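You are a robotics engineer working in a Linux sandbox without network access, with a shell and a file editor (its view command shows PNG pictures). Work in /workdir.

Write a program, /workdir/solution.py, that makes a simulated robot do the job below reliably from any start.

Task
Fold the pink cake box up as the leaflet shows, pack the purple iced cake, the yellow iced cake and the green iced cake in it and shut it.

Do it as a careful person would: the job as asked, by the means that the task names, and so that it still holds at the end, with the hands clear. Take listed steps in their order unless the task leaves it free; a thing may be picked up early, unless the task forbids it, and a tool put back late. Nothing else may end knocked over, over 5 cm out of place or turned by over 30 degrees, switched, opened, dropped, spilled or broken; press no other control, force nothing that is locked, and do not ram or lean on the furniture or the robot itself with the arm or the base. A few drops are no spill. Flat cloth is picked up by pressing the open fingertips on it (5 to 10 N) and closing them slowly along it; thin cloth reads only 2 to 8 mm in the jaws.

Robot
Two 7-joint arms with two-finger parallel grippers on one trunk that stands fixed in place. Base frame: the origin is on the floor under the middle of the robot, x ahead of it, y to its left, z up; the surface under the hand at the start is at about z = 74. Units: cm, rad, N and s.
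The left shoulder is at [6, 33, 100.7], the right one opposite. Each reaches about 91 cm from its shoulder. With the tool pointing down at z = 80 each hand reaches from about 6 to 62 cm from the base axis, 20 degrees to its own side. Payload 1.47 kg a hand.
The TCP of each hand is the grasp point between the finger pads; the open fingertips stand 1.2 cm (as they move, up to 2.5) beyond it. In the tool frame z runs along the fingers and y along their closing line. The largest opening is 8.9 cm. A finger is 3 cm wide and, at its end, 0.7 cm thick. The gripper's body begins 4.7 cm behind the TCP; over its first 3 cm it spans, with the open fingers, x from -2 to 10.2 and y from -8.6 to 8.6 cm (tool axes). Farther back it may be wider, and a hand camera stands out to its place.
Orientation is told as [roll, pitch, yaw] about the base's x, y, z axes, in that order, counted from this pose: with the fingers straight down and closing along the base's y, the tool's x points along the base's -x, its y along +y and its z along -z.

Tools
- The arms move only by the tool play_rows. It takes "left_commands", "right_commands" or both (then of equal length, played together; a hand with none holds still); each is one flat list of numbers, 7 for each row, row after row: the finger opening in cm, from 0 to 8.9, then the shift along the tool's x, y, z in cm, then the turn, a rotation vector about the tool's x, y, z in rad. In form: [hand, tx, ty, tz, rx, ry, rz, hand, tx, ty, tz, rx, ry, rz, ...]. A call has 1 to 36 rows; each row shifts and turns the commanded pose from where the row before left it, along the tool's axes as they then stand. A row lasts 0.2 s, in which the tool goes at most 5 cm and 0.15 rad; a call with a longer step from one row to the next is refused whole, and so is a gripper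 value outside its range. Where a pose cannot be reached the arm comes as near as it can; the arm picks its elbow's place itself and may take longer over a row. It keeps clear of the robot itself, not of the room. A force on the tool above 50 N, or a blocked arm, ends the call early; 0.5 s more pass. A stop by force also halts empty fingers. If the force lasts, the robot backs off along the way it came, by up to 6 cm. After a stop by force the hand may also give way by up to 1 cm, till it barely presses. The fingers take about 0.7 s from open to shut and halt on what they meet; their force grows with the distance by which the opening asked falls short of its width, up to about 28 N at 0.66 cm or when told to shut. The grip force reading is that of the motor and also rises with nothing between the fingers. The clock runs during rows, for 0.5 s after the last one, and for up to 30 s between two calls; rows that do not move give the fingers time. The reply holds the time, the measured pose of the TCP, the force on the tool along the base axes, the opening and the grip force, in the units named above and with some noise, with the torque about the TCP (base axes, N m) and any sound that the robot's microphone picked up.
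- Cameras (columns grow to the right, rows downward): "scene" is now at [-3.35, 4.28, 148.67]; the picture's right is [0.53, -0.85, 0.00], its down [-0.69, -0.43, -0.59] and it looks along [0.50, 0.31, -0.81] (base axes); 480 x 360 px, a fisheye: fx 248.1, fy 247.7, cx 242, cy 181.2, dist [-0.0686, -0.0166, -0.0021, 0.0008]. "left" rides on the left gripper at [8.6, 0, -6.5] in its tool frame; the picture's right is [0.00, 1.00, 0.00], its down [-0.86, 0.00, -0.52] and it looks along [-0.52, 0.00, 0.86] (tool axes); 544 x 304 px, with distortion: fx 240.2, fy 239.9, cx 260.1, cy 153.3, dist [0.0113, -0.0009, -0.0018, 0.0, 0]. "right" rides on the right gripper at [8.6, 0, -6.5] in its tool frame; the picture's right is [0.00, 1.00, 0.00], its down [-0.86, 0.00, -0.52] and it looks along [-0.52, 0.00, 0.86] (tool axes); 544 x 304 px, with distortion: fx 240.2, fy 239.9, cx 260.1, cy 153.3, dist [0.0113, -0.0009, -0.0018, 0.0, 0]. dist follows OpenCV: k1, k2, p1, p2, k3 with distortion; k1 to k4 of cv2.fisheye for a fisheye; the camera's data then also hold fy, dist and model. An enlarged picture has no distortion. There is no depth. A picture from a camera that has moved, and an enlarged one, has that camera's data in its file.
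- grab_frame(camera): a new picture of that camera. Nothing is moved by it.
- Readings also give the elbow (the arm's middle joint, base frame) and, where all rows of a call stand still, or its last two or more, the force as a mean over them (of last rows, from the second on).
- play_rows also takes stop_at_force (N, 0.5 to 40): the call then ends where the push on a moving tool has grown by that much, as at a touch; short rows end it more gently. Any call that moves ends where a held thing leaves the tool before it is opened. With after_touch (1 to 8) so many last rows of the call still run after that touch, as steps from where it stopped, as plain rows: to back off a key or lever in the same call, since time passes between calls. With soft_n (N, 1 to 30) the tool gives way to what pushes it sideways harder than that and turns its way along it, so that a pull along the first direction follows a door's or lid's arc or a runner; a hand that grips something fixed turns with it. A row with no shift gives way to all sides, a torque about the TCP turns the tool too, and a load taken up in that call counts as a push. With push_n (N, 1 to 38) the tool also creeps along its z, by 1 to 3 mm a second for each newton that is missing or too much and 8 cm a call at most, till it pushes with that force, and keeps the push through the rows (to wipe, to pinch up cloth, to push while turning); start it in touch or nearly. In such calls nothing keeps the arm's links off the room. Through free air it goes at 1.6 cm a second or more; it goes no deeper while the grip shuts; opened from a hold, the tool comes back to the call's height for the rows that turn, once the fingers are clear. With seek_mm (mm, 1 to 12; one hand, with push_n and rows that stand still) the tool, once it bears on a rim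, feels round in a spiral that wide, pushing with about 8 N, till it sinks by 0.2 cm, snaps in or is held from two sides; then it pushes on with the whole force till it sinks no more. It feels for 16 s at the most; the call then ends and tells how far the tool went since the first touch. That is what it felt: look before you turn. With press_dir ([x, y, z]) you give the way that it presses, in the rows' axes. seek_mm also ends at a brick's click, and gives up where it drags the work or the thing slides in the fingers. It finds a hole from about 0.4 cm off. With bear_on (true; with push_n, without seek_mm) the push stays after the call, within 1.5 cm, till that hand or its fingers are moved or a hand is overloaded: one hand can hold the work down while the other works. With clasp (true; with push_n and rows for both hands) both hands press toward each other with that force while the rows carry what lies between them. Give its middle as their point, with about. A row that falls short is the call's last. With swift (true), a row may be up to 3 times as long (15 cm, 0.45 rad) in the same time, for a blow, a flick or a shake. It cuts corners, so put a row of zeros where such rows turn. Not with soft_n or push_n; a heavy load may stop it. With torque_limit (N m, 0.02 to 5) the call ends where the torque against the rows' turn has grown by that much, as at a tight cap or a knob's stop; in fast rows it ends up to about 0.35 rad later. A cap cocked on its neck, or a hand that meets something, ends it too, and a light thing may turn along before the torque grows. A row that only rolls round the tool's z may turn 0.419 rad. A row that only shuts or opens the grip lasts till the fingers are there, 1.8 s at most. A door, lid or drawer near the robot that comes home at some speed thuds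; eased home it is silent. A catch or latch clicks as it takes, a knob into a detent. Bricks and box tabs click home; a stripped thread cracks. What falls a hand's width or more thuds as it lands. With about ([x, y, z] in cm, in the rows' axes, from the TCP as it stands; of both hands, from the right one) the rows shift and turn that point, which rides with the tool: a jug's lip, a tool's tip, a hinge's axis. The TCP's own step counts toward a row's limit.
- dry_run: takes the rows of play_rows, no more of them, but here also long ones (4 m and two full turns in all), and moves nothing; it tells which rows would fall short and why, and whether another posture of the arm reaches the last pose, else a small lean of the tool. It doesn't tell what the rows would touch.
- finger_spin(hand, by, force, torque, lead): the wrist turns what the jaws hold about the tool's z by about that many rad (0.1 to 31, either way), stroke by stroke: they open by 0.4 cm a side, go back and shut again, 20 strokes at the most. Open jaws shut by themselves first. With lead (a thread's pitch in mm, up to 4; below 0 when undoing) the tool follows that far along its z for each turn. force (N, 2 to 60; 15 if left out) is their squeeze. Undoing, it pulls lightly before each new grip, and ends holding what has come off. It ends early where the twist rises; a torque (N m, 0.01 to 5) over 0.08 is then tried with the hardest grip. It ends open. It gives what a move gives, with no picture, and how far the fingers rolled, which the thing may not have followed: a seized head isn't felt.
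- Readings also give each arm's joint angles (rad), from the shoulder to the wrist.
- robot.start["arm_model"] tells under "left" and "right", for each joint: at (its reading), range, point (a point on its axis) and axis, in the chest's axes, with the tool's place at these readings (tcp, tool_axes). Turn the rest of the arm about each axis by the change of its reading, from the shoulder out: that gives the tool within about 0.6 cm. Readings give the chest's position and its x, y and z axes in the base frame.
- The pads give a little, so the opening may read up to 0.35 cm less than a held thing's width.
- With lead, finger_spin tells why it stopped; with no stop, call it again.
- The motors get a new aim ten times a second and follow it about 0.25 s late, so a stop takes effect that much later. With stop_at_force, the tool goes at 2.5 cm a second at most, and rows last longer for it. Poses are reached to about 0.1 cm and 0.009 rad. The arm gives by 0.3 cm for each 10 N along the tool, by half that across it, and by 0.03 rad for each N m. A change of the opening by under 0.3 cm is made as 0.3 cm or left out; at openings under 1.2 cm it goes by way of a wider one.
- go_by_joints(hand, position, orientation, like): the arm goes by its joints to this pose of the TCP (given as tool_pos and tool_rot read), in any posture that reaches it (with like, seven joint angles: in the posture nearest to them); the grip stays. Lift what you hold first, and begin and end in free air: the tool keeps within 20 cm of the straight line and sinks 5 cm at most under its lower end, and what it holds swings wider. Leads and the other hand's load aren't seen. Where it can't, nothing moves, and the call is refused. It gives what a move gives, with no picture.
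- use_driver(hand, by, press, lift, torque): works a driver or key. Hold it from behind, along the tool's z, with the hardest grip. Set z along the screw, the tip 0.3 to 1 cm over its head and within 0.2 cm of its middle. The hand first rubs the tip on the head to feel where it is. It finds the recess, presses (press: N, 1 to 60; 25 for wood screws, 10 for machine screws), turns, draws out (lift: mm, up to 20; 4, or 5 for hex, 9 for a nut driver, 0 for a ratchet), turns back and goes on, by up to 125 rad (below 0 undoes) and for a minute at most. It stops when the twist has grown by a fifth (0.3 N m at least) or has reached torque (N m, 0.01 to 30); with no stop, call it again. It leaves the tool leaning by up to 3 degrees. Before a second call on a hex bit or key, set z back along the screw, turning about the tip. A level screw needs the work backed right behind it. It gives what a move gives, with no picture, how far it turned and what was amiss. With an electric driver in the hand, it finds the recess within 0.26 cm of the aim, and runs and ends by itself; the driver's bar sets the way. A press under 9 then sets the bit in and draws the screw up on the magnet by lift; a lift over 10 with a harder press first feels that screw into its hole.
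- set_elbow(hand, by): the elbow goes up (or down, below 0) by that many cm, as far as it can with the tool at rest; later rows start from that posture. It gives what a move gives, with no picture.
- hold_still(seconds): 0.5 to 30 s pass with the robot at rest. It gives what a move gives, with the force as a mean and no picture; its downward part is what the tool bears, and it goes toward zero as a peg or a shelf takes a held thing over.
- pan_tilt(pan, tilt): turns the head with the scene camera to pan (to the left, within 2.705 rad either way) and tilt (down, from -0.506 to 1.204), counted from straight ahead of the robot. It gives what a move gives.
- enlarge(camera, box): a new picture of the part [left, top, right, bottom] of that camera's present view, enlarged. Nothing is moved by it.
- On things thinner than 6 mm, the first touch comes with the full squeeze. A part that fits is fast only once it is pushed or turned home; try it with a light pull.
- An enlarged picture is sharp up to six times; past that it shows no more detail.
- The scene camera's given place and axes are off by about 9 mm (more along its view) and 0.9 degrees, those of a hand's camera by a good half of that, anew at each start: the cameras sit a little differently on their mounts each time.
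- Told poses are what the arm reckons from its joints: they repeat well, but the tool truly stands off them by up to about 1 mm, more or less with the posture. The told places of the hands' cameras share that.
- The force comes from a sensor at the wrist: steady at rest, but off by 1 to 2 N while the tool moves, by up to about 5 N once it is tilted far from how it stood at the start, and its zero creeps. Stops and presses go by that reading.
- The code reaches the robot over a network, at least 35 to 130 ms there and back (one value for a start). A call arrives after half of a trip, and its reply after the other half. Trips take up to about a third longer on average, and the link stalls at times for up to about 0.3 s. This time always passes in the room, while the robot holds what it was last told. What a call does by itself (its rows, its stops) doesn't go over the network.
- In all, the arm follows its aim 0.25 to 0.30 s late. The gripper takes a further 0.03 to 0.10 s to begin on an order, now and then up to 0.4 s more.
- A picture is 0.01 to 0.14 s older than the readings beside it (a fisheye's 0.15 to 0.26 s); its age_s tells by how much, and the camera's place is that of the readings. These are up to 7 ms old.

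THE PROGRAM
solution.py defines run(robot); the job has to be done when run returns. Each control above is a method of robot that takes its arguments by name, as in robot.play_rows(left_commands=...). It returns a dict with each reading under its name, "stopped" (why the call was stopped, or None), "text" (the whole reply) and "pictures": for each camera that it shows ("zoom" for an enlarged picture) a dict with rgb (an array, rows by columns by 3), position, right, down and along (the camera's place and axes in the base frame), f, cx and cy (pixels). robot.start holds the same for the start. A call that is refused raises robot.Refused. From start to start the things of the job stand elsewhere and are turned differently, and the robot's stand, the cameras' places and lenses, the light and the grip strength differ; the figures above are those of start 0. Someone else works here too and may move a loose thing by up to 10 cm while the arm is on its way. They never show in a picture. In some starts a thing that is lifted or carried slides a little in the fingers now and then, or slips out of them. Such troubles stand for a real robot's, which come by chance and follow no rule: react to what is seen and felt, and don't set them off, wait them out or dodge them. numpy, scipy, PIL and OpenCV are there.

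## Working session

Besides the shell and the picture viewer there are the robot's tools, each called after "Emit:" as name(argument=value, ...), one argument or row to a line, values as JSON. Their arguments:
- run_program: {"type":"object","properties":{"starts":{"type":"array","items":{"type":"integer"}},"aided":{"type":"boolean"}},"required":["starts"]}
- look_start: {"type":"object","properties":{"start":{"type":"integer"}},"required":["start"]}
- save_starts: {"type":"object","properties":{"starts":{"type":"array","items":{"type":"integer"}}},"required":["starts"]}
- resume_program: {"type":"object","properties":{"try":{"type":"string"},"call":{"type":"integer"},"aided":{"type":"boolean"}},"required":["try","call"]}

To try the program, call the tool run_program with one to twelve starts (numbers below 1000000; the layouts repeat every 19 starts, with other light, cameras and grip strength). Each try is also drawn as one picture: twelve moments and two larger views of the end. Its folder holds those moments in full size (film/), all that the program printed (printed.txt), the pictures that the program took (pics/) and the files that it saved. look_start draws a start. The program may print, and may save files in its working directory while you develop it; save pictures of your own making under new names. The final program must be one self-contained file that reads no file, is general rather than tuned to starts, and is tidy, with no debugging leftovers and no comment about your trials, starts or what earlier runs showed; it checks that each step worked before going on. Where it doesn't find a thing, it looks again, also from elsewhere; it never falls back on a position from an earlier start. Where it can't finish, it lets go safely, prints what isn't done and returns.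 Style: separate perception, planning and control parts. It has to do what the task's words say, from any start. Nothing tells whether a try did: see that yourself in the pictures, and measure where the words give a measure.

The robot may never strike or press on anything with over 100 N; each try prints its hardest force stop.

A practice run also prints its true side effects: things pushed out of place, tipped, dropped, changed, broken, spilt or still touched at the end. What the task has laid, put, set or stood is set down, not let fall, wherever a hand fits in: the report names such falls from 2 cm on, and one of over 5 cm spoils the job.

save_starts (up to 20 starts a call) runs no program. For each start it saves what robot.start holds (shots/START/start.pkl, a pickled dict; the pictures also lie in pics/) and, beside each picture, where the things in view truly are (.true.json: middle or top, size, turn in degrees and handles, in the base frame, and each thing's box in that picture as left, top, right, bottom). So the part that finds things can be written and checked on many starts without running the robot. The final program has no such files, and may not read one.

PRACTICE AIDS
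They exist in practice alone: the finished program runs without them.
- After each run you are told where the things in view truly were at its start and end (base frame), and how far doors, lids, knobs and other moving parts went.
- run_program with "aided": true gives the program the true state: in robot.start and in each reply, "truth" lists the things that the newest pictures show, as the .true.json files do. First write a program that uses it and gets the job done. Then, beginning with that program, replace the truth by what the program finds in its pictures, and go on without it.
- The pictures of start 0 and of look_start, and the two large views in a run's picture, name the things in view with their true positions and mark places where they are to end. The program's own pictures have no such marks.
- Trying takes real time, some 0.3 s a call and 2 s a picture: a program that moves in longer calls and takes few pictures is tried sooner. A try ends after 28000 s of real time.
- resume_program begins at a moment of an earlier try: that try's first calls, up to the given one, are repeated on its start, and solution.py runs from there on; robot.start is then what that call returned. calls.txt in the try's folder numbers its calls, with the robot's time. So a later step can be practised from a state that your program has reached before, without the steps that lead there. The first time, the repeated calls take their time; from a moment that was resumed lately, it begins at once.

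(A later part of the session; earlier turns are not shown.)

Emit:
run_program(
  starts=[45,46,48,49,50,51,52,53,55,56],
  aided=true,
)

```text
start 45: the program ran to its end; ended at 1137 s after 688 calls; force stops 0; side effects: none; picture: runs/067_start45/film.png
truly, at the start (base frame, cm): pink cake box middle [53.2, 15.5, 74.1], turned -72.0 degrees; purple iced cake middle [59.4, 37.0, 75.2], turned 134.0 degrees; pink cake box inside top [53.4, 15.5, 74.3], turned -72.0 degrees; yellow iced cake middle [51.4, 46.8, 75.2], turned -32.0 degrees; green iced cake middle [58.5, -3.6, 75.2], turned 144.0 degrees; pink cake box right front ear middle [48.0, 2.4, 74.1], turned to -0.0 degrees (shut 90.0, open 0.0); pink cake box right side middle [56.6, 5.2, 74.1], turned to 0.0 degrees (shut 90.0, open 0.0); pink cake box wall top middle [42.5, 11.9, 74.1], turned to -0.0 degrees (shut 90.0, open 0.0); pink cake box inner wall middle [40.2, 11.2, 74.1], turned to 0.0 degrees (shut 90.0, open 0.0); pink cake box front wall middle [44.8, 12.7, 74.1], turned to -0.0 degrees (shut 90.0, open 0.0); pink cake box right back ear middle [64.9, 7.9, 74.1], turned to 0.0 degrees (shut 90.0, open 0.0); pink cake box left side middle [49.9, 25.7, 74.1], turned to 0.0 degrees (shut 90.0, open 0.0); pink cake box left back ear middle [58.2, 28.4, 74.1], turned to 0.0 degrees (shut 90.0, open 0.0); pink cake box left front ear middle [41.3, 22.9, 74.1], turned to -0.0 degrees (shut 90.0, open 0.0); pink cake box back wall middle [61.6, 18.2, 74.1], turned to -0.0 degrees (shut 90.0, open 0.0); pink cake box left lid wing middle [66.7, 30.2, 74.1], turned to 0.0 degrees (shut 90.0, open 0.0)
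truly, at the end (base frame, cm): pink cake box middle [50.1, 7.6, 74.1], turned -3.0 degrees; pink cake box inside top [50.1, 7.8, 74.3], turned -3.0 degrees; yellow iced cake middle [50.6, 8.3, 75.5], turned 81.0 degrees; pink cake box wall top middle [49.7, 1.2, 78.5], turned to 80.8 degrees (shut 90.0, open 0.0); napkin middle [63.0, -29.4, 75.9], its own corners [[61.6, -32.1, 74.0], [52.5, -27.7, 74.1], [61.8, -20.9, 74.6], [75.9, -36.5, 74.1]], 24% lying open; pink cake box front wall middle [49.7, 0.9, 76.3], turned to 89.4 degrees (shut 90.0, open 0.0); pink cake box left front ear middle [43.8, 1.6, 76.3], turned to 89.6 degrees (shut 90.0, open 0.0); pink cake box inner wall middle [49.7, 1.6, 76.4], turned to 98.1 degrees (shut 90.0, open 0.0); pink cake box lid flap middle [49.8, 2.1, 76.6], turned to 86.0 degrees (shut 90.0, open 0.0); pink cake box back wall middle [50.5, 14.3, 76.3], turned to 87.1 degrees (shut 90.0, open 0.0); pink cake box lid middle [50.1, 8.3, 78.4], turned to 93.5 degrees (shut 90.0, open 0.0); pink cake box left side middle [41.5, 8.1, 76.3], turned to 90.2 degrees (shut 90.0, open 0.0); pink cake box left lid wing middle [42.0, 8.5, 76.8], turned to 90.5 degrees (shut 90.0, open 0.0); pink cake box right lid wing middle [58.2, 7.6, 76.8], turned to 92.9 degrees (shut 90.0, open 0.0); pink cake box right side middle [58.7, 7.1, 76.3], turned to 91.2 degrees (shut 90.0, open 0.0)
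truly, parts that move: pink cake box right front ear turns from 90 (shut) to 0 (open) degrees: -0 at the start, -68.8 to 148.1 on the way, 89.6 at the end; pink cake box right side turns from 90 (shut) to 0 (open) degrees: 0 at the start, 0 to 157.6 on the way, 91.2 at the end; pink cake box wall top turns from 90 (shut) to 0 (open) degrees: -0 at the start, -0.1 to 99.1 on the way, 80.8 at the end; pink cake box inner wall turns from 90 (shut) to 0 (open) degrees: 0 at the start, 0 to 109.5 on the way, 98.1 at the end; pink cake box front wall turns from 90 (shut) to 0 (open) degrees: -0 at the start, -0 to 90.7 on the way, 89.4 at the end; pink cake box right back ear turns from 90 (shut) to 0 (open) degrees: 0 at the start, -68.7 to 145 on the way, 89.4 at the end; pink cake box left side turns from 90 (shut) to 0 (open) degrees: 0 at the start, 0 to 158.2 on the way, 90.2 at the end; pink cake box left back ear turns from 90 (shut) to 0 (open) degrees: 0 at the start, -70.7 to 142.9 on the way, 89.4 at the end
Could not pack the yellow cake: stopped in row 21 (left hand): the held thing left the tool; the commanded pose is now the measured one
The box is folded, packed and shut.
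END [688 1137s] real 1200

start 46: the program ran to its end; ended at 1201 s after 720 calls; force stops 0; side effects: none; picture: runs/067_start46/film.png
truly, at the start (base frame, cm): pink cake box middle [51.7, 14.4, 74.1], turned -103.0 degrees; purple iced cake middle [44.5, 38.2, 75.2], turned -76.0 degrees; pink cake box inside top [51.9, 14.3, 74.3], turned -103.0 degrees; yellow iced cake middle [59.1, 35.2, 75.2], turned -174.0 degrees; green iced cake middle [45.9, -7.0, 75.2], turned 127.0 degrees; pink cake box right side middle [49.3, 3.8, 74.1], turned to 0.0 degrees (shut 90.0, open 0.0); pink cake box right front ear middle [40.5, 5.8, 74.1], turned to -0.0 degrees (shut 90.0, open 0.0); pink cake box right back ear middle [57.9, 1.9, 74.1], turned to 0.0 degrees (shut 90.0, open 0.0); pink cake box left front ear middle [45.3, 26.9, 74.1], turned to -0.0 degrees (shut 90.0, open 0.0); pink cake box front wall middle [43.1, 16.3, 74.1], turned to -0.0 degrees (shut 90.0, open 0.0); pink cake box wall top middle [40.7, 16.9, 74.1], turned to -0.0 degrees (shut 90.0, open 0.0); pink cake box back wall middle [60.3, 12.4, 74.1], turned to -0.0 degrees (shut 90.0, open 0.0); pink cake box inner wall middle [38.3, 17.4, 74.1], turned to -0.0 degrees (shut 90.0, open 0.0); pink cake box right lid wing middle [66.5, 1.0, 74.2], turned to 0.0 degrees (shut 90.0, open 0.0); pink cake box left side middle [54.1, 24.9, 74.1], turned to 0.0 degrees (shut 90.0, open 0.0); pink cake box lid middle [68.4, 10.6, 74.2], turned to 0.0 degrees (shut 90.0, open 0.0)
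truly, at the end (base frame, cm): pink cake box middle [47.2, 2.5, 74.1], turned -4.0 degrees; purple iced cake middle [42.4, 3.5, 75.5], turned -95.0 degrees; pink cake box inside top [47.2, 2.7, 74.3], turned -4.0 degrees; yellow iced cake middle [47.2, 3.3, 75.5], turned -95.0 degrees; green iced cake middle [51.9, 2.8, 75.5], turned 85.0 degrees; napkin middle [58.0, -34.4, 75.9], its own corners [[56.6, -37.1, 74.0], [47.5, -32.7, 74.1], [56.8, -25.9, 74.6], [70.9, -41.5, 74.1]], 24% lying open; pink cake box wall top middle [46.7, -3.8, 78.5], turned to 80.0 degrees (shut 90.0, open 0.0); pink cake box front wall middle [46.7, -4.2, 76.3], turned to 89.4 degrees (shut 90.0, open 0.0); pink cake box inner wall middle [46.7, -3.5, 76.5], turned to 98.9 degrees (shut 90.0, open 0.0); pink cake box lid flap middle [46.8, -3.0, 76.6], turned to 86.0 degrees (shut 90.0, open 0.0); pink cake box left front ear middle [40.8, -3.4, 76.3], turned to 89.6 degrees (shut 90.0, open 0.0); pink cake box right front ear middle [52.6, -4.3, 76.3], turned to 89.6 degrees (shut 90.0, open 0.0); pink cake box left back ear middle [41.5, 9.3, 76.3], turned to 89.4 degrees (shut 90.0, open 0.0); pink cake box back wall middle [47.7, 9.2, 76.3], turned to 87.1 degrees (shut 90.0, open 0.0); pink cake box right back ear middle [53.8, 8.4, 76.3], turned to 89.3 degrees (shut 90.0, open 0.0); pink cake box lid middle [47.2, 3.2, 78.4], turned to 93.5 degrees (shut 90.0, open 0.0)
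truly, parts that move: pink cake box right side turns from 90 (shut) to 0 (open) degrees: 0 at the start, -0.1 to 157.9 on the way, 90.2 at the end; pink cake box right front ear turns from 90 (shut) to 0 (open) degrees: -0 at the start, -69.8 to 148.4 on the way, 89.6 at the end; pink cake box right back ear turns from 90 (shut) to 0 (open) degrees: 0 at the start, -69.7 to 142.2 on the way, 89.3 at the end; pink cake box left front ear turns from 90 (shut) to 0 (open) degrees: -0 at the start, -71.6 to 148.2 on the way, 89.6 at the end; pink cake box front wall turns from 90 (shut) to 0 (open) degrees: -0 at the start, -0 to 90.8 on the way, 89.4 at the end; pink cake box wall top turns from 90 (shut) to 0 (open) degrees: -0 at the start, -0.5 to 99.2 on the way, 80 at the end; pink cake box back wall turns from 90 (shut) to 0 (open) degrees: -0 at the start, -0.2 to 90.6 on the way, 87.1 at the end; pink cake box inner wall turns from 90 (shut) to 0 (open) degrees: -0 at the start, -0.3 to 110.3 on the way, 98.9 at the end
Could not raise the front wall: it stands at 0 degrees
Could not roll the inner wall over the ears: the tabs did not click home
The box is folded, packed and shut.
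END [720 1200s] real 1243

start 48: the program ran to its end; ended at 1211 s after 701 calls; force stops 0; side effects: none; picture: runs/067_start48/film.png
truly, at the start (base frame, cm): pink cake box middle [51.0, 17.8, 74.1], turned 81.0 degrees; purple iced cake middle [45.1, 37.3, 75.2], turned 34.0 degrees; pink cake box inside top [50.8, 17.8, 74.3], turned 81.0 degrees; yellow iced cake middle [57.9, 41.5, 75.2], turned -154.0 degrees; green iced cake middle [51.7, -2.2, 75.2], turned -20.0 degrees; pink cake box right lid wing middle [35.4, 30.2, 74.1], turned to 0.0 degrees (shut 90.0, open 0.0); pink cake box left back ear middle [40.7, 8.5, 74.1], turned to 0.0 degrees (shut 90.0, open 0.0); pink cake box left side middle [49.3, 7.1, 74.1], turned to 0.0 degrees (shut 90.0, open 0.0); pink cake box lid flap middle [26.3, 21.7, 74.1], turned to -0.0 degrees (shut 90.0, open 0.0); pink cake box right back ear middle [44.0, 29.8, 74.1], turned to 0.0 degrees (shut 90.0, open 0.0); pink cake box lid middle [34.1, 20.5, 74.1], turned to -0.0 degrees (shut 90.0, open 0.0); pink cake box left lid wing middle [32.3, 10.8, 74.1], turned to 0.0 degrees (shut 90.0, open 0.0); pink cake box back wall middle [42.3, 19.2, 74.1], turned to -0.0 degrees (shut 90.0, open 0.0); pink cake box left front ear middle [58.3, 5.7, 74.1], turned to -0.0 degrees (shut 90.0, open 0.0); pink cake box right side middle [52.7, 28.5, 74.1], turned to 0.0 degrees (shut 90.0, open 0.0); pink cake box front wall middle [59.7, 16.4, 74.1], turned to -0.0 degrees (shut 90.0, open 0.0)
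truly, at the end (base frame, cm): pink cake box middle [47.9, 2.4, 74.1], turned 0.0 degrees; purple iced cake middle [43.0, 2.9, 75.5], turned 90.0 degrees; pink cake box inside top [47.9, 2.5, 74.3], turned 0.0 degrees; yellow iced cake middle [48.0, 3.0, 75.5], turned -89.0 degrees; green iced cake middle [52.5, 3.0, 75.5], turned -89.0 degrees; napkin middle [58.0, -34.4, 75.9], its own corners [[56.6, -37.1, 74.0], [47.5, -32.7, 74.1], [56.8, -25.9, 74.6], [70.9, -41.5, 74.1]], 24% lying open; pink cake box wall top middle [47.9, -4.0, 78.5], turned to 81.1 degrees (shut 90.0, open 0.0); pink cake box front wall middle [47.9, -4.3, 76.3], turned to 89.4 degrees (shut 90.0, open 0.0); pink cake box inner wall middle [47.9, -3.6, 76.4], turned to 97.9 degrees (shut 90.0, open 0.0); pink cake box lid flap middle [47.9, -3.2, 76.9], turned to 87.0 degrees (shut 90.0, open 0.0); pink cake box right front ear middle [53.8, -4.0, 76.3], turned to 89.6 degrees (shut 90.0, open 0.0); pink cake box back wall middle [47.8, 9.1, 76.3], turned to 87.0 degrees (shut 90.0, open 0.0); pink cake box left back ear middle [41.6, 8.7, 76.3], turned to 89.4 degrees (shut 90.0, open 0.0); pink cake box right back ear middle [54.0, 8.7, 76.3], turned to 89.4 degrees (shut 90.0, open 0.0); pink cake box lid middle [47.9, 3.1, 78.5], turned to 92.3 degrees (shut 90.0, open 0.0); pink cake box left lid wing middle [39.7, 2.8, 76.9], turned to 93.0 degrees (shut 90.0, open 0.0)
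truly, parts that move: pink cake box right lid wing turns from 90 (shut) to 0 (open) degrees: 0 at the start, 0 to 160.4 on the way, 95.3 at the end; pink cake box left back ear turns from 90 (shut) to 0 (open) degrees: 0 at the start, -68 to 144.2 on the way, 89.4 at the end; pink cake box left side turns from 90 (shut) to 0 (open) degrees: 0 at the start, -0.3 to 157.3 on the way, 90.5 at the end; pink cake box lid flap turns from 90 (shut) to 0 (open) degrees: -0 at the start, -0 to 122.7 on the way, 87 at the end; pink cake box right back ear turns from 90 (shut) to 0 (open) degrees: 0 at the start, -71.8 to 144.1 on the way, 89.4 at the end; pink cake box lid turns from 90 (shut) to 0 (open) degrees: -0 at the start, -0.2 to 92.3 on the way, 92.3 at the end; pink cake box left lid wing turns from 90 (shut) to 0 (open) degrees: 0 at the start, 0 to 156.6 on the way, 93 at the end; pink cake box back wall turns from 90 (shut) to 0 (open) degrees: -0 at the start, -0.2 to 90.6 on the way, 87 at the end
Could not fold the far wing: the edge slipped off the pad
The box is folded, packed and shut.
END [701 1211s] real 1269

start 49: the program ran to its end; ended at 1100 s after 662 calls; force stops 0; side effects: none; picture: runs/067_start49/film.png
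truly, at the start (base frame, cm): pink cake box middle [50.9, 24.0, 74.1], turned -99.0 degrees; purple iced cake middle [38.5, 48.1, 75.2], turned -17.0 degrees; pink cake box inside top [51.1, 24.0, 74.3], turned -99.0 degrees; yellow iced cake middle [61.6, 47.1, 75.2], turned 119.0 degrees; green iced cake middle [41.3, 7.2, 75.2], turned 170.0 degrees; pink cake box left front ear middle [43.6, 36.1, 74.1], turned to -0.0 degrees (shut 90.0, open 0.0); pink cake box inner wall middle [37.3, 26.1, 74.1], turned to 0.0 degrees (shut 90.0, open 0.0); pink cake box right side middle [49.3, 13.3, 74.1], turned to 0.0 degrees (shut 90.0, open 0.0); pink cake box wall top middle [39.7, 25.8, 74.1], turned to -0.0 degrees (shut 90.0, open 0.0); pink cake box right front ear middle [40.3, 14.7, 74.1], turned to -0.0 degrees (shut 90.0, open 0.0); pink cake box front wall middle [42.2, 25.4, 74.1], turned to -0.0 degrees (shut 90.0, open 0.0); pink cake box left side middle [52.6, 34.7, 74.1], turned to 0.0 degrees (shut 90.0, open 0.0); pink cake box right back ear middle [57.9, 12.0, 74.1], turned to 0.0 degrees (shut 90.0, open 0.0); pink cake box right lid wing middle [66.6, 11.7, 74.1], turned to 0.0 degrees (shut 90.0, open 0.0); napkin middle [58.0, -24.4, 75.9], its own corners [[56.6, -27.1, 74.0], [47.5, -22.7, 74.1], [56.8, -15.9, 74.6], [70.9, -31.5, 74.1]], 24% lying open; pink cake box left back ear middle [61.2, 33.3, 74.1], turned to 0.0 degrees (shut 90.0, open 0.0)
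truly, at the end (base frame, cm): pink cake box middle [47.4, 12.1, 74.1], turned -4.0 degrees; purple iced cake middle [42.7, 13.1, 75.5], turned -95.0 degrees; pink cake box inside top [47.4, 12.3, 74.3], turned -4.0 degrees; yellow iced cake middle [47.5, 12.7, 75.5], turned 88.0 degrees; green iced cake middle [52.3, 12.4, 75.5], turned 85.0 degrees; napkin middle [58.0, -24.4, 75.9], its own corners [[56.6, -27.1, 74.0], [47.5, -22.7, 74.1], [56.8, -15.9, 74.6], [70.9, -31.5, 74.1]], 24% lying open; pink cake box wall top middle [47.0, 5.8, 78.5], turned to 81.2 degrees (shut 90.0, open 0.0); pink cake box front wall middle [46.9, 5.5, 76.3], turned to 89.4 degrees (shut 90.0, open 0.0); pink cake box inner wall middle [47.0, 6.2, 76.4], turned to 97.7 degrees (shut 90.0, open 0.0); pink cake box left front ear middle [41.1, 6.3, 76.3], turned to 89.6 degrees (shut 90.0, open 0.0); pink cake box lid flap middle [47.0, 6.6, 76.5], turned to 85.5 degrees (shut 90.0, open 0.0); pink cake box right front ear middle [52.9, 5.4, 76.3], turned to 89.6 degrees (shut 90.0, open 0.0); pink cake box left back ear middle [41.7, 18.9, 76.3], turned to 89.4 degrees (shut 90.0, open 0.0); pink cake box back wall middle [47.9, 18.9, 76.3], turned to 87.1 degrees (shut 90.0, open 0.0); pink cake box right back ear middle [54.1, 18.0, 76.3], turned to 89.3 degrees (shut 90.0, open 0.0); pink cake box lid middle [47.5, 12.8, 78.3], turned to 94.0 degrees (shut 90.0, open 0.0)
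truly, parts that move: pink cake box left front ear turns from 90 (shut) to 0 (open) degrees: -0 at the start, -70.6 to 150.7 on the way, 89.6 at the end; pink cake box inner wall turns from 90 (shut) to 0 (open) degrees: 0 at the start, 0 to 108.9 on the way, 97.7 at the end; pink cake box right side turns from 90 (shut) to 0 (open) degrees: 0 at the start, -0.2 to 157.8 on the way, 90.1 at the end; pink cake box wall top turns from 90 (shut) to 0 (open) degrees: -0 at the start, -0.1 to 99.1 on the way, 81.2 at the end; pink cake box right front ear turns from 90 (shut) to 0 (open) degrees: -0 at the start, -69.3 to 147.2 on the way, 89.6 at the end; pink cake box front wall turns from 90 (shut) to 0 (open) degrees: -0 at the start, -0 to 90.8 on the way, 89.4 at the end; pink cake box left side turns from 90 (shut) to 0 (open) degrees: 0 at the start, 0 to 158.1 on the way, 90.9 at the end; pink cake box right back ear turns from 90 (shut) to 0 (open) degrees: 0 at the start, -69.2 to 142.4 on the way, 89.3 at the end
The box is folded, packed and shut.
END [662 1100s] real 1187

start 50: the program ran to its end; ended at 1168 s after 678 calls; force stops 0; side effects: none; picture: runs/067_start50/film.png
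truly, at the start (base frame, cm): pink cake box middle [42.9, 19.6, 74.1], turned -128.0 degrees; purple iced cake middle [32.0, 46.2, 75.2], turned 37.0 degrees; pink cake box inside top [43.0, 19.4, 74.3], turned -128.0 degrees; yellow iced cake middle [50.1, 37.5, 75.2], turned -14.0 degrees; green iced cake middle [33.0, -1.6, 75.2], turned 155.0 degrees; pink cake box right back ear middle [43.0, 5.7, 74.1], turned to 0.0 degrees (shut 90.0, open 0.0); pink cake box back wall middle [49.8, 14.1, 74.1], turned to -0.0 degrees (shut 90.0, open 0.0); pink cake box right lid wing middle [50.4, 1.1, 74.1], turned to 0.0 degrees (shut 90.0, open 0.0); pink cake box right side middle [36.1, 11.1, 74.1], turned to 0.0 degrees (shut 90.0, open 0.0); pink cake box lid middle [56.3, 8.9, 74.1], turned to -0.0 degrees (shut 90.0, open 0.0); pink cake box lid flap middle [62.4, 4.0, 74.1], turned to 0.0 degrees (shut 90.0, open 0.0); pink cake box left back ear middle [56.4, 22.5, 74.1], turned to 0.0 degrees (shut 90.0, open 0.0); pink cake box inner wall middle [32.1, 28.1, 74.1], turned to 0.0 degrees (shut 90.0, open 0.0); pink cake box right front ear middle [29.1, 16.7, 74.1], turned to -0.0 degrees (shut 90.0, open 0.0); pink cake box left lid wing middle [62.6, 16.4, 74.1], turned to 0.0 degrees (shut 90.0, open 0.0); pink cake box front wall middle [35.9, 25.0, 74.1], turned to -0.0 degrees (shut 90.0, open 0.0)
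truly, at the end (base frame, cm): pink cake box middle [41.0, 7.6, 74.1], turned -3.0 degrees; purple iced cake middle [36.1, 8.2, 75.5], turned 88.0 degrees; pink cake box inside top [41.0, 7.8, 74.3], turned -3.0 degrees; yellow iced cake middle [40.9, 7.9, 75.5], turned -94.0 degrees; green iced cake middle [45.9, 7.9, 75.5], turned 87.0 degrees; napkin middle [48.0, -29.4, 75.9], its own corners [[46.6, -32.1, 74.0], [37.5, -27.7, 74.1], [46.8, -20.9, 74.6], [60.9, -36.5, 74.1]], 24% lying open; pink cake box wall top middle [40.7, 1.2, 78.5], turned to 81.5 degrees (shut 90.0, open 0.0); pink cake box front wall middle [40.7, 0.9, 76.3], turned to 89.4 degrees (shut 90.0, open 0.0); pink cake box inner wall middle [40.7, 1.6, 76.4], turned to 97.5 degrees (shut 90.0, open 0.0); pink cake box left front ear middle [34.8, 1.6, 76.3], turned to 89.6 degrees (shut 90.0, open 0.0); pink cake box lid flap middle [40.7, 2.1, 76.7], turned to 86.3 degrees (shut 90.0, open 0.0); pink cake box right front ear middle [46.6, 0.9, 76.3], turned to 89.6 degrees (shut 90.0, open 0.0); pink cake box back wall middle [41.4, 14.3, 76.3], turned to 87.1 degrees (shut 90.0, open 0.0); pink cake box left back ear middle [35.2, 14.2, 76.3], turned to 89.4 degrees (shut 90.0, open 0.0); pink cake box right back ear middle [47.5, 13.6, 76.3], turned to 89.4 degrees (shut 90.0, open 0.0); pink cake box lid middle [41.1, 8.3, 78.4], turned to 93.2 degrees (shut 90.0, open 0.0)
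truly, parts that move: pink cake box right back ear turns from 90 (shut) to 0 (open) degrees: 0 at the start, -70.2 to 144.4 on the way, 89.4 at the end; pink cake box back wall turns from 90 (shut) to 0 (open) degrees: -0 at the start, -0.2 to 90.6 on the way, 87.1 at the end; pink cake box right lid wing turns from 90 (shut) to 0 (open) degrees: 0 at the start, 0 to 158.6 on the way, 94.3 at the end; pink cake box right side turns from 90 (shut) to 0 (open) degrees: 0 at the start, -0.1 to 158.1 on the way, 90.7 at the end; pink cake box lid turns from 90 (shut) to 0 (open) degrees: -0 at the start, -0.2 to 93.2 on the way, 93.2 at the end; pink cake box lid flap turns from 90 (shut) to 0 (open) degrees: 0 at the start, 0 to 124.3 on the way, 86.3 at the end; pink cake box left back ear turns from 90 (shut) to 0 (open) degrees: 0 at the start, -71.7 to 145.4 on the way, 89.4 at the end; pink cake box inner wall turns from 90 (shut) to 0 (open) degrees: 0 at the start, 0 to 108.9 on the way, 97.5 at the end
The box is folded, packed and shut.
END [678 1168s] real 1191

start 51: the program ran to its end; ended at 1126 s after 651 calls; force stops 0; side effects: none; picture: runs/067_start51/film.png
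truly, at the start (base frame, cm): pink cake box middle [41.3, 20.3, 74.1], turned -64.0 degrees; purple iced cake middle [33.2, 47.2, 75.2], turned -1.0 degrees; pink cake box inside top [41.5, 20.4, 74.3], turned -64.0 degrees; yellow iced cake middle [45.7, 44.2, 75.2], turned -77.0 degrees; green iced cake middle [39.3, -2.4, 75.2], turned 12.0 degrees; pink cake box left side middle [36.5, 30.0, 74.1], turned to 0.0 degrees (shut 90.0, open 0.0); pink cake box left back ear middle [44.3, 33.8, 74.1], turned to 0.0 degrees (shut 90.0, open 0.0); pink cake box left front ear middle [28.4, 25.9, 74.1], turned to -0.0 degrees (shut 90.0, open 0.0); pink cake box right front ear middle [38.0, 6.6, 74.1], turned to -0.0 degrees (shut 90.0, open 0.0); pink cake box left lid wing middle [52.5, 36.8, 74.1], turned to 0.0 degrees (shut 90.0, open 0.0); pink cake box back wall middle [49.2, 24.2, 74.1], turned to -0.0 degrees (shut 90.0, open 0.0); pink cake box front wall middle [33.4, 16.4, 74.1], turned to -0.0 degrees (shut 90.0, open 0.0); pink cake box right side middle [46.1, 10.6, 74.1], turned to 0.0 degrees (shut 90.0, open 0.0); pink cake box wall top middle [31.2, 15.3, 74.1], turned to -0.0 degrees (shut 90.0, open 0.0); pink cake box inner wall middle [29.0, 14.2, 74.1], turned to 0.0 degrees (shut 90.0, open 0.0); pink cake box lid middle [56.6, 27.9, 74.1], turned to -0.0 degrees (shut 90.0, open 0.0)
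truly, at the end (base frame, cm): pink cake box middle [43.4, 7.4, 74.1], turned -5.0 degrees; purple iced cake middle [38.7, 8.3, 75.5], turned 86.0 degrees; pink cake box inside top [43.4, 7.6, 74.3], turned -5.0 degrees; yellow iced cake middle [43.5, 8.0, 75.5], turned -91.0 degrees; green iced cake middle [48.4, 7.6, 75.5], turned 85.0 degrees; napkin middle [53.1, -29.4, 75.9], its own corners [[51.6, -32.1, 74.0], [42.6, -27.7, 74.1], [51.8, -20.9, 74.6], [65.9, -36.5, 74.1]], 24% lying open; pink cake box wall top middle [42.9, 1.1, 78.5], turned to 81.2 degrees (shut 90.0, open 0.0); pink cake box front wall middle [42.9, 0.8, 76.3], turned to 89.4 degrees (shut 90.0, open 0.0); pink cake box inner wall middle [42.9, 1.5, 76.4], turned to 97.7 degrees (shut 90.0, open 0.0); pink cake box left front ear middle [37.0, 1.6, 76.3], turned to 89.6 degrees (shut 90.0, open 0.0); pink cake box lid flap middle [43.0, 1.9, 76.3], turned to 84.8 degrees (shut 90.0, open 0.0); pink cake box right front ear middle [48.8, 0.6, 76.3], turned to 89.6 degrees (shut 90.0, open 0.0); pink cake box left back ear middle [37.8, 14.2, 76.2], turned to 89.4 degrees (shut 90.0, open 0.0); pink cake box back wall middle [43.9, 14.2, 76.3], turned to 87.2 degrees (shut 90.0, open 0.0); pink cake box right back ear middle [50.1, 13.3, 76.3], turned to 89.4 degrees (shut 90.0, open 0.0); pink cake box lid middle [43.5, 8.1, 78.2], turned to 94.8 degrees (shut 90.0, open 0.0)
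truly, parts that move: pink cake box left side turns from 90 (shut) to 0 (open) degrees: 0 at the start, 0 to 158.2 on the way, 91 at the end; pink cake box left back ear turns from 90 (shut) to 0 (open) degrees: 0 at the start, -70.6 to 145.3 on the way, 89.4 at the end; pink cake box left front ear turns from 90 (shut) to 0 (open) degrees: -0 at the start, -70.7 to 149.4 on the way, 89.6 at the end; pink cake box right front ear turns from 90 (shut) to 0 (open) degrees: -0 at the start, -69.6 to 147.9 on the way, 89.6 at the end; pink cake box left lid wing turns from 90 (shut) to 0 (open) degrees: 0 at the start, 0 to 154.4 on the way, 91.6 at the end; pink cake box back wall turns from 90 (shut) to 0 (open) degrees: -0 at the start, -0.3 to 90.6 on the way, 87.2 at the end; pink cake box front wall turns from 90 (shut) to 0 (open) degrees: -0 at the start, -0 to 90.9 on the way, 89.4 at the end; pink cake box right side turns from 90 (shut) to 0 (open) degrees: 0 at the start, -0.2 to 157.9 on the way, 90.2 at the end
The box is folded, packed and shut.
END [651 1126s] real 1205

start 52: the program ran to its end; ended at 1116 s after 653 calls; force stops 0; side effects: none; picture: runs/067_start52/film.png
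truly, at the start (base frame, cm): pink cake box middle [37.5, 25.9, 74.1], turned -86.0 degrees; purple iced cake middle [40.3, 52.4, 75.2], turned 107.0 degrees; pink cake box inside top [37.7, 26.0, 74.3], turned -86.0 degrees; yellow iced cake middle [51.7, 46.0, 75.2], turned 41.0 degrees; green iced cake middle [36.5, 5.6, 75.2], turned 130.0 degrees; pink cake box left front ear middle [27.7, 36.0, 74.1], turned to -0.0 degrees (shut 90.0, open 0.0); pink cake box left side middle [36.7, 36.7, 74.1], turned to 0.0 degrees (shut 90.0, open 0.0); pink cake box wall top middle [26.3, 25.1, 74.1], turned to -0.0 degrees (shut 90.0, open 0.0); pink cake box front wall middle [28.7, 25.3, 74.1], turned to -0.0 degrees (shut 90.0, open 0.0); pink cake box right back ear middle [47.1, 15.9, 74.1], turned to 0.0 degrees (shut 90.0, open 0.0); pink cake box inner wall middle [23.8, 24.9, 74.1], turned to -0.0 degrees (shut 90.0, open 0.0); pink cake box right side middle [38.4, 15.2, 74.1], turned to 0.0 degrees (shut 90.0, open 0.0); pink cake box right lid wing middle [55.6, 17.5, 74.1], turned to 0.0 degrees (shut 90.0, open 0.0); pink cake box left back ear middle [45.4, 37.4, 74.1], turned to 0.0 degrees (shut 90.0, open 0.0); pink cake box right front ear middle [29.4, 14.5, 74.1], turned to -0.0 degrees (shut 90.0, open 0.0); pink cake box back wall middle [46.3, 26.6, 74.1], turned to -0.0 degrees (shut 90.0, open 0.0)
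truly, at the end (base frame, cm): pink cake box middle [47.1, 11.9, 74.1], turned -3.0 degrees; purple iced cake middle [42.1, 12.6, 75.5], turned 86.0 degrees; pink cake box inside top [47.1, 12.1, 74.3], turned -3.0 degrees; yellow iced cake middle [46.8, 12.3, 75.5], turned 85.0 degrees; green iced cake middle [52.0, 12.1, 75.5], turned 86.0 degrees; napkin middle [53.0, -24.4, 75.9], its own corners [[51.6, -27.1, 74.0], [42.5, -22.7, 74.1], [51.8, -15.9, 74.6], [65.9, -31.5, 74.1]], 24% lying open; pink cake box wall top middle [46.7, 5.6, 78.5], turned to 82.3 degrees (shut 90.0, open 0.0); pink cake box front wall middle [46.7, 5.3, 76.3], turned to 89.4 degrees (shut 90.0, open 0.0); pink cake box inner wall middle [46.8, 6.0, 76.4], turned to 96.6 degrees (shut 90.0, open 0.0); pink cake box left front ear middle [40.8, 5.9, 76.3], turned to 89.6 degrees (shut 90.0, open 0.0); pink cake box lid flap middle [46.8, 6.4, 76.6], turned to 86.0 degrees (shut 90.0, open 0.0); pink cake box right front ear middle [52.6, 5.3, 76.2], turned to 89.6 degrees (shut 90.0, open 0.0); pink cake box back wall middle [47.5, 18.7, 76.3], turned to 87.1 degrees (shut 90.0, open 0.0); pink cake box left back ear middle [41.3, 18.6, 76.3], turned to 89.4 degrees (shut 90.0, open 0.0); pink cake box right back ear middle [53.6, 17.9, 76.2], turned to 89.4 degrees (shut 90.0, open 0.0); pink cake box lid middle [47.1, 12.6, 78.4], turned to 93.5 degrees (shut 90.0, open 0.0)
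truly, parts that move: pink cake box left front ear turns from 90 (shut) to 0 (open) degrees: -0 at the start, -70.7 to 150.3 on the way, 89.6 at the end; pink cake box left side turns from 90 (shut) to 0 (open) degrees: 0 at the start, 0 to 158.2 on the way, 90.4 at the end; pink cake box wall top turns from 90 (shut) to 0 (open) degrees: -0 at the start, -0.1 to 99.2 on the way, 82.3 at the end; pink cake box front wall turns from 90 (shut) to 0 (open) degrees: -0 at the start, -0 to 90.6 on the way, 89.4 at the end; pink cake box right back ear turns from 90 (shut) to 0 (open) degrees: 0 at the start, -70.1 to 145.6 on the way, 89.4 at the end; pink cake box inner wall turns from 90 (shut) to 0 (open) degrees: -0 at the start, -0 to 109.8 on the way, 96.6 at the end; pink cake box right side turns from 90 (shut) to 0 (open) degrees: 0 at the start, -0.5 to 158 on the way, 91.1 at the end; pink cake box right lid wing turns from 90 (shut) to 0 (open) degrees: 0 at the start, 0 to 160.6 on the way, 95.3 at the end
The box is folded, packed and shut.
END [653 1116s] real 1196

start 53: the program ran to its end; ended at 1139 s after 680 calls; force stops 0; side effects: none; picture: runs/067_start53/film.png
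truly, at the start (base frame, cm): pink cake box middle [55.6, 18.4, 74.1], turned -79.0 degrees; purple iced cake middle [52.5, 40.1, 75.2], turned -140.0 degrees; pink cake box inside top [55.8, 18.5, 74.3], turned -79.0 degrees; yellow iced cake middle [43.6, 43.1, 75.2], turned 116.0 degrees; green iced cake middle [69.0, -6.3, 75.2], turned -78.0 degrees; pink cake box right front ear middle [48.9, 6.1, 74.1], turned to -0.0 degrees (shut 90.0, open 0.0); pink cake box right side middle [57.7, 7.8, 74.1], turned to 0.0 degrees (shut 90.0, open 0.0); pink cake box wall top middle [44.5, 16.2, 74.1], turned to -0.0 degrees (shut 90.0, open 0.0); pink cake box inner wall middle [42.1, 15.7, 74.1], turned to 0.0 degrees (shut 90.0, open 0.0); pink cake box front wall middle [46.9, 16.7, 74.1], turned to -0.0 degrees (shut 90.0, open 0.0); pink cake box left front ear middle [44.6, 27.2, 74.1], turned to -0.0 degrees (shut 90.0, open 0.0); pink cake box right back ear middle [66.3, 9.6, 74.1], turned to 0.0 degrees (shut 90.0, open 0.0); pink cake box left side middle [53.5, 29.0, 74.1], turned to 0.0 degrees (shut 90.0, open 0.0); pink cake box back wall middle [64.3, 20.2, 74.1], turned to -0.0 degrees (shut 90.0, open 0.0); pink cake box left back ear middle [62.1, 30.7, 74.1], turned to 0.0 degrees (shut 90.0, open 0.0); pink cake box right lid wing middle [74.6, 12.2, 74.1], turned to 0.0 degrees (shut 90.0, open 0.0)
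truly, at the end (base frame, cm): pink cake box middle [50.2, 3.0, 74.1], turned -3.0 degrees; purple iced cake middle [45.5, 3.9, 75.5], turned -92.0 degrees; pink cake box inside top [50.2, 3.1, 74.3], turned -3.0 degrees; yellow iced cake middle [50.3, 3.6, 75.5], turned 90.0 degrees; pink cake box wall top middle [49.8, -3.4, 78.5], turned to 81.1 degrees (shut 90.0, open 0.0); napkin middle [63.0, -34.4, 75.9], its own corners [[61.6, -37.1, 74.0], [52.5, -32.7, 74.1], [61.8, -25.9, 74.6], [75.9, -41.5, 74.1]], 24% lying open; pink cake box front wall middle [49.8, -3.7, 76.3], turned to 89.4 degrees (shut 90.0, open 0.0); pink cake box left front ear middle [43.9, -3.0, 76.3], turned to 89.6 degrees (shut 90.0, open 0.0); pink cake box inner wall middle [49.9, -3.0, 76.4], turned to 97.8 degrees (shut 90.0, open 0.0); pink cake box lid flap middle [49.9, -2.6, 76.9], turned to 87.2 degrees (shut 90.0, open 0.0); pink cake box right front ear middle [55.8, -3.7, 76.3], turned to 89.5 degrees (shut 90.0, open 0.0); pink cake box left back ear middle [44.3, 9.6, 76.3], turned to 89.3 degrees (shut 90.0, open 0.0); pink cake box back wall middle [50.5, 9.7, 76.3], turned to 87.0 degrees (shut 90.0, open 0.0); pink cake box right back ear middle [56.7, 9.0, 76.3], turned to 89.3 degrees (shut 90.0, open 0.0); pink cake box lid middle [50.2, 3.7, 78.5], turned to 92.1 degrees (shut 90.0, open 0.0); pink cake box left lid wing middle [42.0, 3.8, 76.9], turned to 91.0 degrees (shut 90.0, open 0.0)
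truly, parts that move: pink cake box right front ear turns from 90 (shut) to 0 (open) degrees: -0 at the start, -71.7 to 149.5 on the way, 89.5 at the end; pink cake box right side turns from 90 (shut) to 0 (open) degrees: 0 at the start, -0.1 to 158.5 on the way, 89.9 at the end; pink cake box wall top turns from 90 (shut) to 0 (open) degrees: -0 at the start, -0.1 to 99.1 on the way, 81.1 at the end; pink cake box inner wall turns from 90 (shut) to 0 (open) degrees: 0 at the start, 0 to 109.5 on the way, 97.8 at the end; pink cake box front wall turns from 90 (shut) to 0 (open) degrees: -0 at the start, -0 to 90.9 on the way, 89.4 at the end; pink cake box left front ear turns from 90 (shut) to 0 (open) degrees: -0 at the start, -75.2 to 150.1 on the way, 89.6 at the end; pink cake box right back ear turns from 90 (shut) to 0 (open) degrees: 0 at the start, -71.7 to 141.8 on the way, 89.3 at the end; pink cake box left side turns from 90 (shut) to 0 (open) degrees: 0 at the start, 0 to 159.6 on the way, 90.2 at the end
The box is folded, packed and shut.
END [680 1139s] real 1212

start 55: the program ran to its end; ended at 1171 s after 692 calls; force stops 0; side effects: none; picture: runs/067_start55/film.png
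truly, at the start (base frame, cm): pink cake box middle [44.8, 14.5, 74.1], turned -73.0 degrees; purple iced cake middle [43.5, 38.5, 75.2], turned -122.0 degrees; pink cake box inside top [45.0, 14.6, 74.3], turned -73.0 degrees; yellow iced cake middle [35.3, 37.5, 75.2], turned -172.0 degrees; green iced cake middle [54.4, -7.1, 75.2], turned -18.0 degrees; pink cake box right side middle [48.0, 4.2, 74.1], turned to 0.0 degrees (shut 90.0, open 0.0); pink cake box right front ear middle [39.4, 1.5, 74.1], turned to -0.0 degrees (shut 90.0, open 0.0); pink cake box left front ear middle [33.0, 22.2, 74.1], turned to -0.0 degrees (shut 90.0, open 0.0); pink cake box left side middle [41.6, 24.8, 74.1], turned to 0.0 degrees (shut 90.0, open 0.0); pink cake box right back ear middle [56.4, 6.8, 74.1], turned to 0.0 degrees (shut 90.0, open 0.0); pink cake box front wall middle [36.4, 11.9, 74.1], turned to -0.0 degrees (shut 90.0, open 0.0); pink cake box wall top middle [34.0, 11.2, 74.1], turned to -0.0 degrees (shut 90.0, open 0.0); pink cake box inner wall middle [31.7, 10.5, 74.1], turned to 0.0 degrees (shut 90.0, open 0.0); pink cake box back wall middle [53.3, 17.1, 74.1], turned to -0.0 degrees (shut 90.0, open 0.0); pink cake box left back ear middle [50.0, 27.4, 74.1], turned to 0.0 degrees (shut 90.0, open 0.0); pink cake box right lid wing middle [64.3, 10.3, 74.1], turned to 0.0 degrees (shut 90.0, open 0.0)
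truly, at the end (base frame, cm): pink cake box middle [46.8, 2.6, 74.1], turned -5.0 degrees; purple iced cake middle [42.2, 3.6, 75.5], turned -95.0 degrees; pink cake box inside top [46.8, 2.7, 74.3], turned -5.0 degrees; yellow iced cake middle [47.0, 3.2, 75.5], turned -95.0 degrees; napkin middle [53.1, -34.4, 75.9], its own corners [[51.6, -37.1, 74.0], [42.6, -32.7, 74.1], [51.8, -25.9, 74.6], [65.9, -41.5, 74.1]], 24% lying open; pink cake box wall top middle [46.2, -3.8, 78.5], turned to 81.1 degrees (shut 90.0, open 0.0); pink cake box front wall middle [46.2, -4.1, 76.3], turned to 89.4 degrees (shut 90.0, open 0.0); pink cake box inner wall middle [46.2, -3.4, 76.4], turned to 97.8 degrees (shut 90.0, open 0.0); pink cake box lid flap middle [46.3, -2.9, 76.6], turned to 85.8 degrees (shut 90.0, open 0.0); pink cake box right front ear middle [52.1, -4.3, 76.3], turned to 89.6 degrees (shut 90.0, open 0.0); pink cake box left back ear middle [41.2, 9.4, 76.3], turned to 89.4 degrees (shut 90.0, open 0.0); pink cake box back wall middle [47.4, 9.3, 76.3], turned to 87.1 degrees (shut 90.0, open 0.0); pink cake box right back ear middle [53.5, 8.3, 76.3], turned to 89.3 degrees (shut 90.0, open 0.0); pink cake box lid middle [46.8, 3.3, 78.4], turned to 93.7 degrees (shut 90.0, open 0.0); pink cake box right side middle [55.4, 1.8, 76.3], turned to 90.1 degrees (shut 90.0, open 0.0); pink cake box right lid wing middle [54.9, 2.3, 76.8], turned to 94.7 degrees (shut 90.0, open 0.0)
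truly, parts that move: pink cake box right side turns from 90 (shut) to 0 (open) degrees: 0 at the start, -0.2 to 158.2 on the way, 90.1 at the end; pink cake box right front ear turns from 90 (shut) to 0 (open) degrees: -0 at the start, -70.9 to 148 on the way, 89.6 at the end; pink cake box left front ear turns from 90 (shut) to 0 (open) degrees: -0 at the start, -63.6 to 146.5 on the way, 89.6 at the end; pink cake box left side turns from 90 (shut) to 0 (open) degrees: 0 at the start, 0 to 156 on the way, 90.3 at the end; pink cake box right back ear turns from 90 (shut) to 0 (open) degrees: 0 at the start, -70.8 to 142.9 on the way, 89.3 at the end; pink cake box front wall turns from 90 (shut) to 0 (open) degrees: -0 at the start, -0 to 90.7 on the way, 89.4 at the end; pink cake box wall top turns from 90 (shut) to 0 (open) degrees: -0 at the start, -0.1 to 98.8 on the way, 81.1 at the end; pink cake box inner wall turns from 90 (shut) to 0 (open) degrees: 0 at the start, 0 to 109.5 on the way, 97.8 at the end
Could not roll the inner wall over the ears: the tabs did not click home
Could not fold the flap: the edge slipped off the pad
The box is folded, packed and shut.
END [692 1171s] real 1263

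start 56: the program ran to its end; ended at 1095 s after 656 calls; force stops 0; side effects: none; picture: runs/067_start56/film.png
truly, at the start (base frame, cm): pink cake box middle [47.5, 12.4, 74.1], turned -70.0 degrees; purple iced cake middle [45.3, 31.1, 75.2], turned -51.0 degrees; pink cake box inside top [47.7, 12.4, 74.3], turned -70.0 degrees; yellow iced cake middle [38.7, 41.1, 75.2], turned -82.0 degrees; green iced cake middle [50.7, -7.1, 75.2], turned -174.0 degrees; pink cake box right front ear middle [42.8, -0.9, 74.1], turned to -0.0 degrees (shut 90.0, open 0.0); pink cake box right side middle [51.3, 2.2, 74.1], turned to 0.0 degrees (shut 90.0, open 0.0); pink cake box front wall middle [39.2, 9.3, 74.1], turned to -0.0 degrees (shut 90.0, open 0.0); pink cake box wall top middle [36.9, 8.5, 74.1], turned to -0.0 degrees (shut 90.0, open 0.0); pink cake box right back ear middle [59.5, 5.2, 74.1], turned to 0.0 degrees (shut 90.0, open 0.0); pink cake box inner wall middle [34.6, 7.6, 74.1], turned to 0.0 degrees (shut 90.0, open 0.0); pink cake box back wall middle [55.8, 15.4, 74.1], turned to -0.0 degrees (shut 90.0, open 0.0); pink cake box left side middle [43.8, 22.5, 74.1], turned to 0.0 degrees (shut 90.0, open 0.0); pink cake box right lid wing middle [67.2, 9.1, 74.1], turned to 0.0 degrees (shut 90.0, open 0.0); pink cake box left front ear middle [35.3, 19.4, 74.1], turned to -0.0 degrees (shut 90.0, open 0.0); pink cake box left back ear middle [52.1, 25.5, 74.1], turned to 0.0 degrees (shut 90.0, open 0.0)
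truly, at the end (base frame, cm): pink cake box middle [47.8, 2.7, 74.1], turned -5.0 degrees; purple iced cake middle [43.1, 3.8, 75.5], turned -94.0 degrees; pink cake box inside top [47.8, 2.9, 74.3], turned -5.0 degrees; yellow iced cake middle [47.8, 3.3, 75.5], turned -92.0 degrees; napkin middle [53.0, -34.4, 75.9], its own corners [[51.6, -37.1, 74.0], [42.5, -32.7, 74.1], [51.8, -25.9, 74.6], [65.9, -41.5, 74.1]], 24% lying open; pink cake box wall top middle [47.3, -3.6, 78.5], turned to 81.6 degrees (shut 90.0, open 0.0); pink cake box front wall middle [47.2, -3.9, 76.3], turned to 89.4 degrees (shut 90.0, open 0.0); pink cake box lid flap middle [47.3, -2.8, 77.0], turned to 87.5 degrees (shut 90.0, open 0.0); pink cake box inner wall middle [47.3, -3.2, 76.4], turned to 97.3 degrees (shut 90.0, open 0.0); pink cake box left front ear middle [41.4, -3.1, 76.3], turned to 89.6 degrees (shut 90.0, open 0.0); pink cake box right front ear middle [53.1, -4.1, 76.3], turned to 89.6 degrees (shut 90.0, open 0.0); pink cake box left back ear middle [42.2, 9.6, 76.3], turned to 89.3 degrees (shut 90.0, open 0.0); pink cake box back wall middle [48.4, 9.5, 76.3], turned to 86.9 degrees (shut 90.0, open 0.0); pink cake box right back ear middle [54.5, 8.5, 76.3], turned to 89.4 degrees (shut 90.0, open 0.0); pink cake box lid middle [47.9, 3.5, 78.6], turned to 91.8 degrees (shut 90.0, open 0.0); pink cake box left lid wing middle [39.8, 3.9, 77.0], turned to 92.7 degrees (shut 90.0, open 0.0)
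truly, parts that move: pink cake box right front ear turns from 90 (shut) to 0 (open) degrees: -0 at the start, -69.1 to 147.8 on the way, 89.6 at the end; pink cake box right side turns from 90 (shut) to 0 (open) degrees: 0 at the start, -0.1 to 157.7 on the way, 90.8 at the end; pink cake box front wall turns from 90 (shut) to 0 (open) degrees: -0 at the start, -0 to 90.6 on the way, 89.4 at the end; pink cake box wall top turns from 90 (shut) to 0 (open) degrees: -0 at the start, -0.1 to 98.8 on the way, 81.6 at the end; pink cake box right back ear turns from 90 (shut) to 0 (open) degrees: 0 at the start, -69 to 143.7 on the way, 89.4 at the end; pink cake box inner wall turns from 90 (shut) to 0 (open) degrees: 0 at the start, 0 to 109.1 on the way, 97.3 at the end; pink cake box back wall turns from 90 (shut) to 0 (open) degrees: -0 at the start, -0.3 to 90.6 on the way, 86.9 at the end; pink cake box left side turns from 90 (shut) to 0 (open) degrees: 0 at the start, 0 to 158.2 on the way, 90.2 at the end
Could not slide the blank into place: stopped in row 3 (left hand): the held thing left the tool; the commanded pose is now the measured one
The box is folded, packed and shut.
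END [656 1095s] real 1169
```

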